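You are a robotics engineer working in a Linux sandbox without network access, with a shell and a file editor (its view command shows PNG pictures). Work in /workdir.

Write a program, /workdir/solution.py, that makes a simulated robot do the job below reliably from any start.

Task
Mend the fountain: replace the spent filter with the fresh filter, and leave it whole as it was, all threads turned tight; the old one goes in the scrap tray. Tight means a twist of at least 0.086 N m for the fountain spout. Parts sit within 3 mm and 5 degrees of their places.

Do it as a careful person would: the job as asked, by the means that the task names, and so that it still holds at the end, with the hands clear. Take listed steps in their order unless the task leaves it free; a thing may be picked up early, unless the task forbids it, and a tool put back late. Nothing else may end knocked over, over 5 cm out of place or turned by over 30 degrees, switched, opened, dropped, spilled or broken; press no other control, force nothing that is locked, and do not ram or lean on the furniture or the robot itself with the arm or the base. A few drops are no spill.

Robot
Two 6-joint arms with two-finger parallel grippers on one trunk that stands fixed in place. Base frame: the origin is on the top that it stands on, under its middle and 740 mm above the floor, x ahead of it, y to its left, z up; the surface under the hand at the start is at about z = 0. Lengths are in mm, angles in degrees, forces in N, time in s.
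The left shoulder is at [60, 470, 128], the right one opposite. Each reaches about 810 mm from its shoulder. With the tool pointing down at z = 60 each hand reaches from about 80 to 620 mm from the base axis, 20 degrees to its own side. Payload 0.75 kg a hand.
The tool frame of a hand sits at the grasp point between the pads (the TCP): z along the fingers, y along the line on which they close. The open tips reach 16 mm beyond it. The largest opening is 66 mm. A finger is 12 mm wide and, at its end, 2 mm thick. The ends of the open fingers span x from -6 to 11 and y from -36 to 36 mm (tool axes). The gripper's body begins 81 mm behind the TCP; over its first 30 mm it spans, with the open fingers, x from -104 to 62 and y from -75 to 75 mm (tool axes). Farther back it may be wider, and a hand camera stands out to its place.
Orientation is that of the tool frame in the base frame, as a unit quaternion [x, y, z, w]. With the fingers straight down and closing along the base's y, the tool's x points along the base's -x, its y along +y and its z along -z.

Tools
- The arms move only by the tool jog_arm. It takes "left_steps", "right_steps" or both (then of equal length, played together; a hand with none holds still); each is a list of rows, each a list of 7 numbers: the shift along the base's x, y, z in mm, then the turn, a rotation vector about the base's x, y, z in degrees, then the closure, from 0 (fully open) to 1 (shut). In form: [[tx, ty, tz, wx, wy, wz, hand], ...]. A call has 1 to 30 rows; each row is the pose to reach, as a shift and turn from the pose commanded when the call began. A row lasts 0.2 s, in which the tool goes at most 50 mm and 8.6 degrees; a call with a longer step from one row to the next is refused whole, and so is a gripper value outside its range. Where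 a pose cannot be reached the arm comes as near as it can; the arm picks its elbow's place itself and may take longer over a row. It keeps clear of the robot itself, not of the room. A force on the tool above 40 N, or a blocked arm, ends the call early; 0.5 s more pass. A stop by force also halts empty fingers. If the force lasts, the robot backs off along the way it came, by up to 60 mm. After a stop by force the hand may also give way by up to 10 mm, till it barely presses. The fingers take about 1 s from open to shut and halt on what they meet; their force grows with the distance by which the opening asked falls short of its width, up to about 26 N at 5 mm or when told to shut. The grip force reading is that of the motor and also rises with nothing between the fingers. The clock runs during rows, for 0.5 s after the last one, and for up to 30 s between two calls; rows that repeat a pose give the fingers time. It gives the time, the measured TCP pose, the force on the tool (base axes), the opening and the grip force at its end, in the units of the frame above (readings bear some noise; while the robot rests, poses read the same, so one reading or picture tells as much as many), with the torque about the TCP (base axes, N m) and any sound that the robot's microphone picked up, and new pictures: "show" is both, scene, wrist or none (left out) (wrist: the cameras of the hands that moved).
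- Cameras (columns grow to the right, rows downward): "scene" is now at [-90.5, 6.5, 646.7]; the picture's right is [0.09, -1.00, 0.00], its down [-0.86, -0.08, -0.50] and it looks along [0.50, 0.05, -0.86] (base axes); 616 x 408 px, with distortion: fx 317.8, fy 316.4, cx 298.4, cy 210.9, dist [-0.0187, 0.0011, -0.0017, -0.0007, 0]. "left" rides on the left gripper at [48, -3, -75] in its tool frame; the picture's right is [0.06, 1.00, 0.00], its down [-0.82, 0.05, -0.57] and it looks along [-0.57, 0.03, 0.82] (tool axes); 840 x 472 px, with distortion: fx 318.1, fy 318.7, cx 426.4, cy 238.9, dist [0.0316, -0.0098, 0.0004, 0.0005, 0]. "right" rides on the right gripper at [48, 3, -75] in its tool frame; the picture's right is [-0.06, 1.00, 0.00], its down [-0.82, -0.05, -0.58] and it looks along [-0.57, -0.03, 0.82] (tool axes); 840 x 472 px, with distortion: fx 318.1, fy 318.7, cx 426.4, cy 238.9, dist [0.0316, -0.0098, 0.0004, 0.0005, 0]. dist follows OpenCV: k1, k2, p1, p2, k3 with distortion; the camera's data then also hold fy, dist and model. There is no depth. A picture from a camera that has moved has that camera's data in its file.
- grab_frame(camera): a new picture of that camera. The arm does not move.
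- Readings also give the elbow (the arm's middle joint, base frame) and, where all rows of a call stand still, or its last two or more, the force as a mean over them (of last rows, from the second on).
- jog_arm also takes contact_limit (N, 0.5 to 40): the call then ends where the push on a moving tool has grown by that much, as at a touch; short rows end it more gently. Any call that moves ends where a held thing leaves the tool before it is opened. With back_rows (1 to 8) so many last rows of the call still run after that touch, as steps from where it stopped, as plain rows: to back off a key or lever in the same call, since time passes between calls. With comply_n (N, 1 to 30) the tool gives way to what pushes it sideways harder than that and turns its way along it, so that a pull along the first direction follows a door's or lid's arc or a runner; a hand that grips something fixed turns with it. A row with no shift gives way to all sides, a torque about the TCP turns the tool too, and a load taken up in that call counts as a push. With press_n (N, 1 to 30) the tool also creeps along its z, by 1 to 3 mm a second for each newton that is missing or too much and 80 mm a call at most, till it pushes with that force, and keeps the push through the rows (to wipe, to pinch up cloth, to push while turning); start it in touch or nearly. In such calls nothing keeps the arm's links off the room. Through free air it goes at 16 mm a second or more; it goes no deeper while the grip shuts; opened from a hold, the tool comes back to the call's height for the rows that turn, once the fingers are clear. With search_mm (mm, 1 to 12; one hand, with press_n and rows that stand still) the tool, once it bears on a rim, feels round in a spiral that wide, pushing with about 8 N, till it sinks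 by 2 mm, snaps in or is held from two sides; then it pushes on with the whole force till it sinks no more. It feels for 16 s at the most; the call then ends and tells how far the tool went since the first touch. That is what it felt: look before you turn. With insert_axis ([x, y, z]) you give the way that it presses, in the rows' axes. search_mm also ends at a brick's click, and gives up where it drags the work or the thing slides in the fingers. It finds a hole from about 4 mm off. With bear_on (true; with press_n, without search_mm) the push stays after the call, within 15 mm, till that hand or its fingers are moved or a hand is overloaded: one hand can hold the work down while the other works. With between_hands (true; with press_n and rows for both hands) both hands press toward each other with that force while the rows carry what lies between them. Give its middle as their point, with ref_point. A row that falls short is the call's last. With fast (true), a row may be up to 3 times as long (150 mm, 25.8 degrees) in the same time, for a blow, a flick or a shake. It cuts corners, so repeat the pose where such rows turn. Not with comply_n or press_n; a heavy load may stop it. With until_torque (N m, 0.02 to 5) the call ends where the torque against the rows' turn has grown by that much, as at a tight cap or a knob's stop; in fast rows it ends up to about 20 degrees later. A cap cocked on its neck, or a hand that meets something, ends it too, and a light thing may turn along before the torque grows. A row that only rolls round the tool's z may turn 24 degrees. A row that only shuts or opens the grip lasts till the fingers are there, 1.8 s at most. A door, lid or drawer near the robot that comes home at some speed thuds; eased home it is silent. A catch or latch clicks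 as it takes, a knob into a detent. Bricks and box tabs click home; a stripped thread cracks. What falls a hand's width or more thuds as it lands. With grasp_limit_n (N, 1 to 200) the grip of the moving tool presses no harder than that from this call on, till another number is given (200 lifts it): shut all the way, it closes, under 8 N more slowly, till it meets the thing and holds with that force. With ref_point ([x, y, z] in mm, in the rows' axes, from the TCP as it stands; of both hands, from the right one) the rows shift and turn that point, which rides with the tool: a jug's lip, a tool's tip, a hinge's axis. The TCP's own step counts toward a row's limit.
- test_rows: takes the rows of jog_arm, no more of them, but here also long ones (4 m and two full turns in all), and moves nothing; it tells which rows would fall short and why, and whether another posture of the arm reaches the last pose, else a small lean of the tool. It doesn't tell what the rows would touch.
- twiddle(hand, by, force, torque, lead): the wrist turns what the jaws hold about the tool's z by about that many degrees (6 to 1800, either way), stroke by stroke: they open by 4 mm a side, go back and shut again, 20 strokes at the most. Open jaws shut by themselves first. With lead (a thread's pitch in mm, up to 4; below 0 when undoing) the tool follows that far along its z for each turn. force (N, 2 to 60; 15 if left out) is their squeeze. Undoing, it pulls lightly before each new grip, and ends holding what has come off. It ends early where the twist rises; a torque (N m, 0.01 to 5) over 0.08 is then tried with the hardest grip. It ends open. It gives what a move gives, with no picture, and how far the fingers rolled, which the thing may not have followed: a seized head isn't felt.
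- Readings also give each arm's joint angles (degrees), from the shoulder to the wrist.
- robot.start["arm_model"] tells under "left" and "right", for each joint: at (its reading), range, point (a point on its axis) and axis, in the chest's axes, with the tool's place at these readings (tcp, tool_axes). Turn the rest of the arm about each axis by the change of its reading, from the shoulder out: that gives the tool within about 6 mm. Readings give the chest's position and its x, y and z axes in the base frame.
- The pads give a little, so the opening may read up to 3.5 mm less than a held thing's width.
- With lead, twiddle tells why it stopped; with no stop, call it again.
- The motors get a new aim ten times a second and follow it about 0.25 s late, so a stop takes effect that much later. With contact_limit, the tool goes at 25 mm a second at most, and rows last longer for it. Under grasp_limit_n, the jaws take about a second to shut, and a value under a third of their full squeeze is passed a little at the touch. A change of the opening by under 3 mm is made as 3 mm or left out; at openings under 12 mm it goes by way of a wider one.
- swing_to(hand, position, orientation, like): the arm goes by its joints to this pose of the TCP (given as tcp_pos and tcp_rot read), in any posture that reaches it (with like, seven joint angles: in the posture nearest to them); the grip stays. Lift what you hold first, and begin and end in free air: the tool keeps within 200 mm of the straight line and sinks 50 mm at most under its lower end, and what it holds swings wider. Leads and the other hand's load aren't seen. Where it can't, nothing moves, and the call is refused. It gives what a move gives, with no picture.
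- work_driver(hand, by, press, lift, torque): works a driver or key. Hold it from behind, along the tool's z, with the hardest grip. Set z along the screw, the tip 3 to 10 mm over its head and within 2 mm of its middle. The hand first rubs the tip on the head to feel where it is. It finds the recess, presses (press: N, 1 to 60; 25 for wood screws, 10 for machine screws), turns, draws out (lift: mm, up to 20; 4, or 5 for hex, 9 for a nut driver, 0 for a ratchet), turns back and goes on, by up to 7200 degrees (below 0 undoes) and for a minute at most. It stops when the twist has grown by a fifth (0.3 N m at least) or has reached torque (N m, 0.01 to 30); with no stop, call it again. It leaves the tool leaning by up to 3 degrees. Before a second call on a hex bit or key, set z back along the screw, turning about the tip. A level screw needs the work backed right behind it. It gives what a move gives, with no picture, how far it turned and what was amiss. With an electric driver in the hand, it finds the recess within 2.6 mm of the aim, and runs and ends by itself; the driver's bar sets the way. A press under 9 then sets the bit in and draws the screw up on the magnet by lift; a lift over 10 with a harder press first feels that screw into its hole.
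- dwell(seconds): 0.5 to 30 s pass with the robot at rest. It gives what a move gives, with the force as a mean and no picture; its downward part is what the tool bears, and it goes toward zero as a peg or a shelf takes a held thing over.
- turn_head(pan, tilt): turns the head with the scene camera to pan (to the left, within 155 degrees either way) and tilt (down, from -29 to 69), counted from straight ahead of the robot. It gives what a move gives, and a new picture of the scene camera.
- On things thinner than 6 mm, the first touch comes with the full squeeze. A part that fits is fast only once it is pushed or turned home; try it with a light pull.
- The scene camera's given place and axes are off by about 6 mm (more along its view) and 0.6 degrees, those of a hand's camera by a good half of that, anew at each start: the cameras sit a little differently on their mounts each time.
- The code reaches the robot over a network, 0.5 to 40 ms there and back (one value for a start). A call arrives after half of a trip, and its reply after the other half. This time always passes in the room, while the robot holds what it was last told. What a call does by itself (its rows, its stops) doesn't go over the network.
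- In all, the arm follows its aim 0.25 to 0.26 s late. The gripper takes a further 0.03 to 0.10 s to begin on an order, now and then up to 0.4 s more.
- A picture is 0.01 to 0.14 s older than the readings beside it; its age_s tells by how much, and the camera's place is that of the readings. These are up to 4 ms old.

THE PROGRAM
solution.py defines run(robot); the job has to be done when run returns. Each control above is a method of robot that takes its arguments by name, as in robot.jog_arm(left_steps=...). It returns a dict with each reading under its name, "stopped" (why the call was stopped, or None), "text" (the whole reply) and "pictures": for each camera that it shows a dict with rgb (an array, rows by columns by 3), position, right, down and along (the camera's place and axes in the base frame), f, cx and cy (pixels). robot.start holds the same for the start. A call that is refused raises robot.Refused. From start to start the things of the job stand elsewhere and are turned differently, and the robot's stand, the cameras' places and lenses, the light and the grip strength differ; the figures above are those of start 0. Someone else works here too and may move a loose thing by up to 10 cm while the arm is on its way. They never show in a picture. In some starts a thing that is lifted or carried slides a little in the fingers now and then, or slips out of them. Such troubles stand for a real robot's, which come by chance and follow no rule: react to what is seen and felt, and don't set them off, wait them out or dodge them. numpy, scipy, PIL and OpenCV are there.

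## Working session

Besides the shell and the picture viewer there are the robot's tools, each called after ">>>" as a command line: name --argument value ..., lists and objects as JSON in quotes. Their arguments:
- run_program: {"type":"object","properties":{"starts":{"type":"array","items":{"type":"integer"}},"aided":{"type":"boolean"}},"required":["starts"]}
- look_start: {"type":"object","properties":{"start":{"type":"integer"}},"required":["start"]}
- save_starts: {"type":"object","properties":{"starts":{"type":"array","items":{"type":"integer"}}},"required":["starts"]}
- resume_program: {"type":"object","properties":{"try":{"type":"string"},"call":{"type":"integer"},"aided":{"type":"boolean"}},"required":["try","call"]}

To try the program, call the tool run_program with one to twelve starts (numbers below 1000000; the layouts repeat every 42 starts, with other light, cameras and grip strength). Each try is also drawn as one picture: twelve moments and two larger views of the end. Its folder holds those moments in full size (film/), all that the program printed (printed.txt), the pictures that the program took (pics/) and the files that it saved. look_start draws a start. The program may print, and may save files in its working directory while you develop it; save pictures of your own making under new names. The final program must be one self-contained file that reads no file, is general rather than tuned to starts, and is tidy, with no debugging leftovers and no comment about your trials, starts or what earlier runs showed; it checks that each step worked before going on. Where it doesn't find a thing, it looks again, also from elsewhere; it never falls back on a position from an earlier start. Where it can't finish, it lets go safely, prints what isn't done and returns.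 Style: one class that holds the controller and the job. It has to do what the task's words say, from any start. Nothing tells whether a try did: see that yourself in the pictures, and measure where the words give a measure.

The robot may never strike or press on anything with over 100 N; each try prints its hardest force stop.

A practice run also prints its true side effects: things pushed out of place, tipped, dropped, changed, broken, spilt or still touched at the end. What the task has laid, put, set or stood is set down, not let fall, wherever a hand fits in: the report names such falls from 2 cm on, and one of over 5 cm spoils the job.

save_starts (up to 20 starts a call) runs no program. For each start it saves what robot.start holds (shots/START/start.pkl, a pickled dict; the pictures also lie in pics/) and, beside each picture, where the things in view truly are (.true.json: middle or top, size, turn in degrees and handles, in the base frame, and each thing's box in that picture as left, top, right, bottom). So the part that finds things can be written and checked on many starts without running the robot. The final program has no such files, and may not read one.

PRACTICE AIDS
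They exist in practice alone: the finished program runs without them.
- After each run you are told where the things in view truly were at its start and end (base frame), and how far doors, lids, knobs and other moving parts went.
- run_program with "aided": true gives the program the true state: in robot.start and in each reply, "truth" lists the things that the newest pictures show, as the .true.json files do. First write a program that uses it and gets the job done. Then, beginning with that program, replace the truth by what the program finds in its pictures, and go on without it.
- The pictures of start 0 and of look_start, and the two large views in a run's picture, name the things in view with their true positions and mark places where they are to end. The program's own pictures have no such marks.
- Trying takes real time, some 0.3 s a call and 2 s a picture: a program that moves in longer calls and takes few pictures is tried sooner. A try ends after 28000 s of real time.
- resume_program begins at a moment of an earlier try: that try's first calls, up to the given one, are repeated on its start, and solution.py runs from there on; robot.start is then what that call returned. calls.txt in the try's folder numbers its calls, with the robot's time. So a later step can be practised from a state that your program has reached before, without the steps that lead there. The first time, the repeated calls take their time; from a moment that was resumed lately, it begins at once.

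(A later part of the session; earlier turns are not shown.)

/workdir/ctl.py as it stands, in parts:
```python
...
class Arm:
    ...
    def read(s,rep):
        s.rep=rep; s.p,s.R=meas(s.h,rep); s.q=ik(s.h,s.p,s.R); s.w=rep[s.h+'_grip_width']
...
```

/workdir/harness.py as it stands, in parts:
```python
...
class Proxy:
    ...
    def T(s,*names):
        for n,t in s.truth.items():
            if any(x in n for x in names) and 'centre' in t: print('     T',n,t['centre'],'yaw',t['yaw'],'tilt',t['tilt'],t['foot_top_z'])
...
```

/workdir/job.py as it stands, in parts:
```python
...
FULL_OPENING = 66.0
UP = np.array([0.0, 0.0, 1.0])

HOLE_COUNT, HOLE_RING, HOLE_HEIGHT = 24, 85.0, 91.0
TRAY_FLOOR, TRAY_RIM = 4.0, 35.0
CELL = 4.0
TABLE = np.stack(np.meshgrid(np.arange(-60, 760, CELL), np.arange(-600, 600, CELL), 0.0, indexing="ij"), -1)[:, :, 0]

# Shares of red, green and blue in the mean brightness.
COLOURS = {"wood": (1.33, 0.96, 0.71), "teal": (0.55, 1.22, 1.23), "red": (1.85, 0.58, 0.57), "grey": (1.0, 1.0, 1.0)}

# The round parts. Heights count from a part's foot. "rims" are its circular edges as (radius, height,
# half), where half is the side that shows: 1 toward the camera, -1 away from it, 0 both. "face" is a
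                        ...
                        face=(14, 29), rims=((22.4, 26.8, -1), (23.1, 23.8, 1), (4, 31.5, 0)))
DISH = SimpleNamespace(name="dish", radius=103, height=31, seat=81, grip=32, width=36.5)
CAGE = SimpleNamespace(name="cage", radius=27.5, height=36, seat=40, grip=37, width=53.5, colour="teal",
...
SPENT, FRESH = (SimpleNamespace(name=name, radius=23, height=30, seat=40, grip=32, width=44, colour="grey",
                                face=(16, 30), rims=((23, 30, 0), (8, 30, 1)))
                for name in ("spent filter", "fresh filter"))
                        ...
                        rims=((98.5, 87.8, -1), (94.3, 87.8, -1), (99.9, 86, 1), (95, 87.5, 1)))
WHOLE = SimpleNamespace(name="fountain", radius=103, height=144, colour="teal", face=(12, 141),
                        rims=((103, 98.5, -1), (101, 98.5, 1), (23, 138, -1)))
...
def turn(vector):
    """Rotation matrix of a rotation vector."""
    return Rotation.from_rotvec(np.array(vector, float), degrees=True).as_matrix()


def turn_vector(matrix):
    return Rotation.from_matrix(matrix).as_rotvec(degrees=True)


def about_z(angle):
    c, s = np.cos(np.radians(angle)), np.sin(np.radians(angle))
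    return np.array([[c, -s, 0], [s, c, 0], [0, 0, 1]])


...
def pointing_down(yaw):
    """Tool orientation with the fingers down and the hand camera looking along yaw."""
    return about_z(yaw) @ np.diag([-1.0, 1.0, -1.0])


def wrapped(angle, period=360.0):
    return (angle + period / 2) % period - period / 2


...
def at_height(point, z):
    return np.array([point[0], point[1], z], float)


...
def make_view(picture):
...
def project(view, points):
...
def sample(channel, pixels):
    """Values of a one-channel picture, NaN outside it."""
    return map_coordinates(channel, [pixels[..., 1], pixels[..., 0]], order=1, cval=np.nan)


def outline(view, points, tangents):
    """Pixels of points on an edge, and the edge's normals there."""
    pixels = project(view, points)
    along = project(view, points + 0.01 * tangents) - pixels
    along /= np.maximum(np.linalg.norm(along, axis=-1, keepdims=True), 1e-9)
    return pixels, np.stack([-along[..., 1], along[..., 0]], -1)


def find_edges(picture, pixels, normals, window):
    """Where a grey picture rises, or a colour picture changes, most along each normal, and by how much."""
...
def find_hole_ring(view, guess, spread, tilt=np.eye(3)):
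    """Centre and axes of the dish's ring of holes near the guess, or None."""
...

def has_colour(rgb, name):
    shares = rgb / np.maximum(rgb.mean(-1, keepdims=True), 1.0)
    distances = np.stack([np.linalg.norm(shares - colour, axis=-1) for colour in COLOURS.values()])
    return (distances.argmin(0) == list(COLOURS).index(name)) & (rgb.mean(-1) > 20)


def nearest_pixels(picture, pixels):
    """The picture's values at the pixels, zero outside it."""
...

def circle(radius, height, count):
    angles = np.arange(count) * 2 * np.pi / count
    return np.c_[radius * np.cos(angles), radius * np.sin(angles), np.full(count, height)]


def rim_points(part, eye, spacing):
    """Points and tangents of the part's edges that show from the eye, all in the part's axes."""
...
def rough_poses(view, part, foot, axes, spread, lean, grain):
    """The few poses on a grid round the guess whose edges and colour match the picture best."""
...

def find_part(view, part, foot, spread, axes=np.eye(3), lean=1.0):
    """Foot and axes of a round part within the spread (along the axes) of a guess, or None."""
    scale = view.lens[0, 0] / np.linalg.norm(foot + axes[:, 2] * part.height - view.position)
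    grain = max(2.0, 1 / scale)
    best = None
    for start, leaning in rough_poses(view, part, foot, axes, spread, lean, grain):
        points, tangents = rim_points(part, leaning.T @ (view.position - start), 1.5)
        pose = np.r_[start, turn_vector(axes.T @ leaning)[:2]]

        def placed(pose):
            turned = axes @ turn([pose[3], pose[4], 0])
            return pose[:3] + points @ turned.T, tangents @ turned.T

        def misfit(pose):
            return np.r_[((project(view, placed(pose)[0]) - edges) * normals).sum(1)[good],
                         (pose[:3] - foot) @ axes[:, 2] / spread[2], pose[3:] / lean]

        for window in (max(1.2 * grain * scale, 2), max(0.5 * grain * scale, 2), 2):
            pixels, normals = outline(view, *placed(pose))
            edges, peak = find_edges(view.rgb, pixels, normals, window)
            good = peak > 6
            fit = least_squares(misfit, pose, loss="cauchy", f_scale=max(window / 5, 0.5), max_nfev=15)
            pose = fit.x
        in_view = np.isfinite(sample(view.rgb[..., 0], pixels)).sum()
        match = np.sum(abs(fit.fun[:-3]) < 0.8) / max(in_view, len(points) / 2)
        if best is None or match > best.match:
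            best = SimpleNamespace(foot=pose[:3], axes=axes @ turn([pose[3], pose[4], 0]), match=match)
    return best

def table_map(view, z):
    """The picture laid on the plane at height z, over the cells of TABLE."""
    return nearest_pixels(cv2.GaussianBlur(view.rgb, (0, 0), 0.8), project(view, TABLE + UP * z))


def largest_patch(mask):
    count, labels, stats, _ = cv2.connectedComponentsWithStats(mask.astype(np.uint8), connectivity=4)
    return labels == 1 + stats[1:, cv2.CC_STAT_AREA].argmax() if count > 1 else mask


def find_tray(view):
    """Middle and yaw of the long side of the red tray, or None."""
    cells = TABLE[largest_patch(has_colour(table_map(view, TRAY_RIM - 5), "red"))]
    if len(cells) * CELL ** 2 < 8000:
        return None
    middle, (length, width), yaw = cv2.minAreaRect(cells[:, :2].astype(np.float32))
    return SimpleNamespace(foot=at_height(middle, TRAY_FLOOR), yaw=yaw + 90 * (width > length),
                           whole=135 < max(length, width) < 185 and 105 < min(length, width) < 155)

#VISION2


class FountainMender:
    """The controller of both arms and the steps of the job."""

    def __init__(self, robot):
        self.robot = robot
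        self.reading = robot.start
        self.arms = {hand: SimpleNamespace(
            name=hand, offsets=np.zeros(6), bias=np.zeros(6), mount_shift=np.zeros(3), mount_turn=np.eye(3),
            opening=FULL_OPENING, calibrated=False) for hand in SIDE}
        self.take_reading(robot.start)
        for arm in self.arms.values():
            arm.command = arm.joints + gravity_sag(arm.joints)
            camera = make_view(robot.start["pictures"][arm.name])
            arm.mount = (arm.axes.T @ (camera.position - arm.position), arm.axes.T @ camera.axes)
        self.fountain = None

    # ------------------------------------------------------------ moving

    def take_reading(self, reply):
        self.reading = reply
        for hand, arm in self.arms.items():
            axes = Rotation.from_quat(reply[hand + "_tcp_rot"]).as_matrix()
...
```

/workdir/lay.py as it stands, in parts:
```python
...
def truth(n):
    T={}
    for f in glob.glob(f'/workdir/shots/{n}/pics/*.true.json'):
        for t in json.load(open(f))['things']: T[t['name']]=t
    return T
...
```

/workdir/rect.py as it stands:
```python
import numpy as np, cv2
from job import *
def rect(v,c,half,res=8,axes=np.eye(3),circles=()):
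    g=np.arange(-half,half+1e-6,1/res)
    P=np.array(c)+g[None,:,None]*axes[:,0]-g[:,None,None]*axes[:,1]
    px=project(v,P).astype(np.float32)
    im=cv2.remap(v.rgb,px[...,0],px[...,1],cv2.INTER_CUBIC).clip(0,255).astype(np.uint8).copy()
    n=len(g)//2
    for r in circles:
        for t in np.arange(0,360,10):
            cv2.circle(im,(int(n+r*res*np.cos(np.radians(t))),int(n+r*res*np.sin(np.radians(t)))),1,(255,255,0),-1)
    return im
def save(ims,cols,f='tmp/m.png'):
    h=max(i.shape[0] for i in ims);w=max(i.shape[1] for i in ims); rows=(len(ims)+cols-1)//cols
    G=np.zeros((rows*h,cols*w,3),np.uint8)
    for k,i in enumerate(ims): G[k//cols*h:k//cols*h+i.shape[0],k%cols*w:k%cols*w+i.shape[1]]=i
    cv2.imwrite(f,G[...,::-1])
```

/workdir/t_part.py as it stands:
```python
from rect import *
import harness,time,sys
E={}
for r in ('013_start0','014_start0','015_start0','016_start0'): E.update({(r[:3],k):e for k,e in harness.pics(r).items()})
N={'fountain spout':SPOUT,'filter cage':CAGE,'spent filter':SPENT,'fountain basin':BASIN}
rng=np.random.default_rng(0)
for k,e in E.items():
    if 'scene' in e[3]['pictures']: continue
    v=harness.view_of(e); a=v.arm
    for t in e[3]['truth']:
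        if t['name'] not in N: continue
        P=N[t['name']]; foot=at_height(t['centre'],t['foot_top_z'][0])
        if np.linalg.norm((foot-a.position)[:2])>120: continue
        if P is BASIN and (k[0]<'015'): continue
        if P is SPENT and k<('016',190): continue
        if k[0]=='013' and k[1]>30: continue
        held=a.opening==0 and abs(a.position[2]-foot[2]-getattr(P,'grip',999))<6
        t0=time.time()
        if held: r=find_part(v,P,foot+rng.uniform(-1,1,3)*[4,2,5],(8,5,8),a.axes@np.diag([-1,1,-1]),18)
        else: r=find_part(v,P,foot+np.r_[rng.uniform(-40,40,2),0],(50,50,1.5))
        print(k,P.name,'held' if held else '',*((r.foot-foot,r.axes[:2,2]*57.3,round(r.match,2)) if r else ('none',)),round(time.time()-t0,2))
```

```bash
cd /workdir && python - <<'EOF'
s=open('job.py').read()
s=s.replace('''COLOURS = {"wood": (1.33, 0.96, 0.71), "teal": (0.55, 1.22, 1.23), "red": (1.85, 0.58, 0.57), "grey": (1.0, 1.0, 1.0)}''',
'''COLOURS = {"wood": (1.24, 0.98, 0.78), "grey": (0.98, 1.0, 1.02), "teal": (0.56, 1.22, 1.24), "red": (1.7, 0.67, 0.63)}''')
s=s.replace('''seat=81, grip=32, width=36.5)''','''seat=81, grip=34, width=36.5)''')
s=s.replace('''WHOLE = Simple''','''POST = SimpleNamespace(name="post", radius=6, height=123, colour="grey", face=(2, 122), rims=((5.4, 122.5, -1),))
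WHOLE = Simple''')
s=s.replace('''TRAY_FLOOR, TRAY_RIM = 4.0, 35.0
''','''TRAY_SIZE, TRAY_FLOOR, TRAY_RIM = (150.0, 120.0), 4.0, 35.0
THREAD_START = 118.0
TRAVEL_HEIGHT = 175.0
PAD_OFFSET = 3.0
GRIP_FORCE = 15.0
''')
s=s.replace('''UP = np.array([0.0, 0.0, 1.0])
''','''UP = np.array([0.0, 0.0, 1.0])
UPRIGHT = np.diag([-1.0, 1.0, -1.0])

# Corners of the open hand as it points down: ahead of the TCP, to its left and above it.
HAND_CORNERS = np.array([(ahead, left * side, above) for side in (1, -1) for ahead, left, above in (
    (-3, 38, -16), (-15, 50, 15), (9, 50, 15), (-23, 68, 50), (17, 68, 50), (-30, 75, 81), (30, 75, 81),
    (65, 22, 81), (104, 22, 81), (-62, 12, 65))], float)
# The robot's own head pole and arm bases as upright cylinders: x, y, radius, top.
ROBOT_BODY = [(0, 0, 55, 90), (0, 0, 28, 700)] + [
    (60, 470 * side, radius, top) for side in (1, -1) for radius, top in ((125, 30), (70, 450))]
''')
s=s.replace("return about_z(yaw) @ np.diag([-1.0, 1.0, -1.0])","return about_z(yaw) @ UPRIGHT")
s=s.replace('''def has_colour(rgb, name):
    shares = rgb / np.maximum(rgb.mean(-1, keepdims=True), 1.0)
    distances = np.stack([np.linalg.norm(shares - colour, axis=-1) for colour in COLOURS.values()])
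''','''def shares(rgb):
    return rgb / np.maximum(rgb.mean(-1, keepdims=True), 1.0)


def has_colour(rgb, name):
    distances = np.stack([np.linalg.norm(shares(rgb) - colour, axis=-1) for colour in COLOURS.values()])
''')
s=s.replace('''def circle(radius''','''def white_balance(view, points, name):
    """Gains that give most of these points the named colour."""
    colours = nearest_pixels(view.rgb, project(view, points)).reshape(-1, 3)
    colours = colours[colours.mean(1) > 0.6 * np.percentile(colours.mean(1), 75)]
    return (COLOURS[name] / np.median(shares(colours), axis=0)).astype(np.float32)


def circle(radius''')
old=s[s.index('def find_part('):s.index('def table_map(')]
new='''def find_part(view, part, foot, spread, axes=np.eye(3), lean=1.0, least=0.55):
    """Foot and axes of a round part within the spread (along the axes) of a guess, or None."""
    scale = view.lens[0, 0] / np.linalg.norm(foot + axes[:, 2] * part.height - view.position)
    grain = np.clip(part.radius / 8, 1 / scale, max(2.0, 1 / scale))
    best = None
    for start, leaning in rough_poses(view, part, foot, axes, spread, lean, grain):
        points, tangents = rim_points(part, leaning.T @ (view.position - start), 1.5)

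        def placed(pose):
            turned = axes @ turn([pose[3], pose[4], 0])
            return pose[:3] + points @ turned.T, tangents @ turned.T

        def gaps(pose):
            return ((project(view, placed(pose)[0]) - edges) * normals).sum(1)[peak > 6]

        def misfit(pose):
            gap = gaps(pose)
            return np.r_[np.sign(gap) * softness * np.sqrt(np.log1p((gap / softness) ** 2)),
                         (pose[:3] - foot) @ axes[:, 2] / spread[2], pose[3:] / lean]

        pose = np.r_[start, turn_vector(axes.T @ leaning)[:2]]
        for window in (max(1.2 * grain * scale, 2), max(0.5 * grain * scale, 2), 2):
            pixels, normals = outline(view, *placed(pose))
            edges, peak = find_edges(view.rgb, pixels, normals, window)
            softness = max(window / 5, 0.5)
            pose = least_squares(misfit, pose, max_nfev=20).x
        in_view = np.isfinite(sample(view.rgb[..., 0], pixels)).sum()
        match = np.sum(abs(gaps(pose)) < 0.8) / max(in_view, len(points) / 2)
        if match >= least and np.abs(misfit(pose)[-3:]).max() < 4:
            least = match
            best = SimpleNamespace(foot=pose[:3], axes=axes @ turn([pose[3], pose[4], 0]), match=match)
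    return best


def find_dish(view, foot, spread, axes=np.eye(3)):
    """Foot and axes of the dish near a guess, or None."""
    rise = HOLE_HEIGHT - DISH.seat
    ring = find_hole_ring(view, foot + axes[:, 2] * rise, spread, axes)
    return ring and SimpleNamespace(foot=ring.centre - ring.axes[:, 2] * rise, axes=ring.axes)


'''
s=s.replace(old,new)
old=s[s.index('def largest_patch('):s.index('class FountainMender')]
new='''def find_tray(view):
    """Middle of the red tray's floor and the yaw of its long side, or None."""
    cells = table_map(view, TRAY_RIM - 5)
    votes = has_colour(cells, "red").astype(np.float32) - has_colour(cells, "wood")
    offsets = np.moveaxis(np.mgrid[-25:26, -25:26] * CELL, 0, -1)
    best, least = None, 0.3
    for yaw in range(0, 180, 5):
        shape = (abs(offsets @ about_z(yaw)[:2, :2]) < np.array(TRAY_SIZE) / 2).all(-1).astype(np.float32)
        score = cv2.filter2D(votes, -1, shape / shape.sum(), borderType=cv2.BORDER_CONSTANT)
        if score.max() > least:
            least = score.max()
            best = SimpleNamespace(foot=at_height(TABLE[score > least - 0.005].mean(0), TRAY_FLOOR), yaw=yaw)
    return best


def leaflet_obstacles(cells, fountain):
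    """The leaflet, which leans back from its front edge, as upright cylinders."""
    paper = ~has_colour(cells, "wood") & ~has_colour(cells, "red") & (cells.mean(-1) > 1.2 * np.median(cells))
    paper &= (TABLE[..., 0] > fountain[0] + 60) & (np.linalg.norm(TABLE - fountain, axis=-1) > 125)
    paper = cv2.morphologyEx(paper.astype(np.uint8), cv2.MORPH_CLOSE, np.ones((9, 9), np.uint8))
    paper = cv2.morphologyEx(paper, cv2.MORPH_OPEN, np.ones((17, 17), np.uint8))
    edge = [TABLE[paper[:, column].argmax(), column] for column in range(0, paper.shape[1], 3) if paper[:, column].any()]
    return [(x + back, y, 15, top) for x, y, _ in edge for back, top in ((15, 40), (45, 90), (80, 265))]


def clearance(points, obstacles):
    """How far the points stay from the upright cylinders that are tall enough to meet them."""
    obstacles = np.array(obstacles, float)
    gaps = np.linalg.norm(points[..., None, :2] - obstacles[:, :2], axis=-1) - obstacles[:, 2]
    return np.maximum(gaps, 2 * (points[..., None, 2] - obstacles[:, 3])).min(-1)


'''
s=s.replace(old,new)
open('job.py','w').write(s)
EOF
sed -i 's/print(k,P.name/if r is None or r.match<0.7 or P is BASIN: print(k,P.name/; s/(50,50,1.5))/(50,50,1.5),least=0.3)/' t_part.py; python t_part.py | head -60
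cat > t_scene.py <<'EOF'
from rect import *
import pickle,time,lay
ims=[];E=[]
for n in range(0,46):
    v=make_view(pickle.load(open(f'shots/{n}/start.pkl','rb'))['pictures']['scene']); T=lay.truth(n)
    v.rgb*=white_balance(v,TABLE[30:110:2,50:250:2],'wood')
    w=find_part(v,WHOLE,np.array([270.,0,0]),(200,280,2)); f=find_part(v,FRESH,np.array([270.,-100,0]),(260,420,1)); tr=find_tray(v)
    er=lambda r,k: (r.foot[:2]-T[k]['centre'][:2]).round(0) if r and k in T else np.full(2,np.nan)
    E.append(np.r_[n,er(w,'drinking dish'),er(f,'fresh filter'),er(tr,'scrap tray'),wrapped(tr.yaw-T['scrap tray']['yaw'],180),w.match,f.match if f else 0])
    if n%4==0:
        m=table_map(v,0); o=m.copy()
        for x,y,r,t in leaflet_obstacles(m,w.foot):
            if t==40: cv2.circle(m,(int((y+600)/4),int((x-15+60)/4)),1,(255,0,255),-1)
        ims.append(np.hstack([m.clip(0,255),has_colour(o,'wood')[...,None]*np.ones(3)*255])[::-1,::-1].astype(np.uint8))
E=np.array(E); np.set_printoptions(suppress=True,precision=2,linewidth=200); print(np.nanmean(E,0),np.nanstd(E,0),np.nanmin(E,0),np.nanmax(E,0),sep='\n'); print(E[~(abs(E[:,1:7]).max(1)<25)])
save(ims,3)
EOF
python t_scene.py
```

```text
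('013', 20) spout  [0.45 0.26 0.58] [ 0.29 -0.05] 0.48 0.25
('013', 23) spout  [-0.21 -1.43 -0.12] [ 0.14 -0.47] 0.69 0.24
('015', 154) basin  [ 0.22 -0.34  0.76] [0.08 0.01] 0.57 0.32
('015', 161) basin  [0.31 0.36 0.67] [ 0.01 -0.05] 0.71 0.3
('015', 164) basin  [ 0.18 -0.15  0.37] [0.1 0. ] 0.78 0.28
('015', 170) basin  [-0.19 -0.69  0.61] [0.01 0.17] 0.76 0.29
('015', 173) basin  [ 0.3  -0.07  0.44] [ 0.16 -0.11] 0.76 0.3
('016', 177) basin  [ 0.26 -0.06  0.54] [0.11 0.05] 0.74 0.33
('016', 183) basin  [0.87 0.33 0.38] [ 0.04 -0.04] 0.69 0.31
('016', 185) basin  [1.14 0.28 0.29] [ 0.05 -0.04] 0.59 0.32
('016', 187) basin  [ 1.43 -0.5   0.03] [ 0.29 -0.36] 0.55 0.33
('016', 189) basin  [ 1.19 -0.2   1.08] [-0.12  0.21] 0.6 0.32
('016', 191) basin  [ 1.65 -2.17  1.11] [-0.09  2.68] 0.32 0.31
('016', 191) spent filter  none 0.28
('016', 193) basin  none 0.3
('016', 193) spent filter  none 0.26
('016', 195) spout  none 0.14
('016', 199) spout  none 0.28
('016', 201) spout  none 0.26
('016', 203) spout  none 0.26
('016', 205) spout  none 0.14
('016', 207) spout  none 0.25
('016', 214) basin  [ 0.23 -0.13  0.44] [0.09 0.09] 0.75 0.3
('016', 217) basin  [0.66 0.16 0.2 ] [0.04 0.1 ] 0.68 0.3
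('016', 220) basin  [ 2.11 -0.99  0.27] [ 0.5  -0.55] 0.61 0.31
('016', 222) basin  [ 1.74 -0.22  0.05] [ 0.26 -0.04] 0.5 0.31
('016', 224) basin  [1.18 0.1  0.06] [-0.07 -0.12] 0.52 0.31
('016', 226) basin  [ 0.85 -0.09  0.51] [0.06 0.03] 0.62 0.3
('016', 228) basin  [ 0.2  -0.36  0.74] [0.06 0.06] 0.68 0.31
('016', 230) spent filter held [-5.45  0.58  1.85] [-1.32 -0.45] 0.6 0.31
('016', 235) spent filter held [-5.    1.22  1.16] [-0.24  0.2 ] 0.67 0.25
('016', 248) basin  [0.47 0.35 0.57] [ 0.07 -0.17] 0.56 0.34
('016', 255) basin  [0.17 0.25 0.55] [0.07 0.08] 0.7 0.33
('016', 259) basin  [ 0.22 -0.21  0.52] [0.06 0.08] 0.77 0.31
[22.5  -3.74 -0.93 -1.17  6.74 -2.87 -1.8  -0.24  0.83  0.84]
[13.28  6.77  6.46  7.86 35.12  7.96  8.21  1.78  0.08  0.08]
[  0.   -17.   -15.   -17.   -16.   -19.   -25.    -5.     0.6    0.61]
[ 45.    11.    19.    24.   237.    20.    20.     3.     0.95   0.98]
[[  3.   -11.   -15.    -5.   -10.   -15.   -25.     1.     0.91   0.86]
 [ 10.    11.     5.    24.   237.    10.     8.     1.     0.6    0.71]]
```

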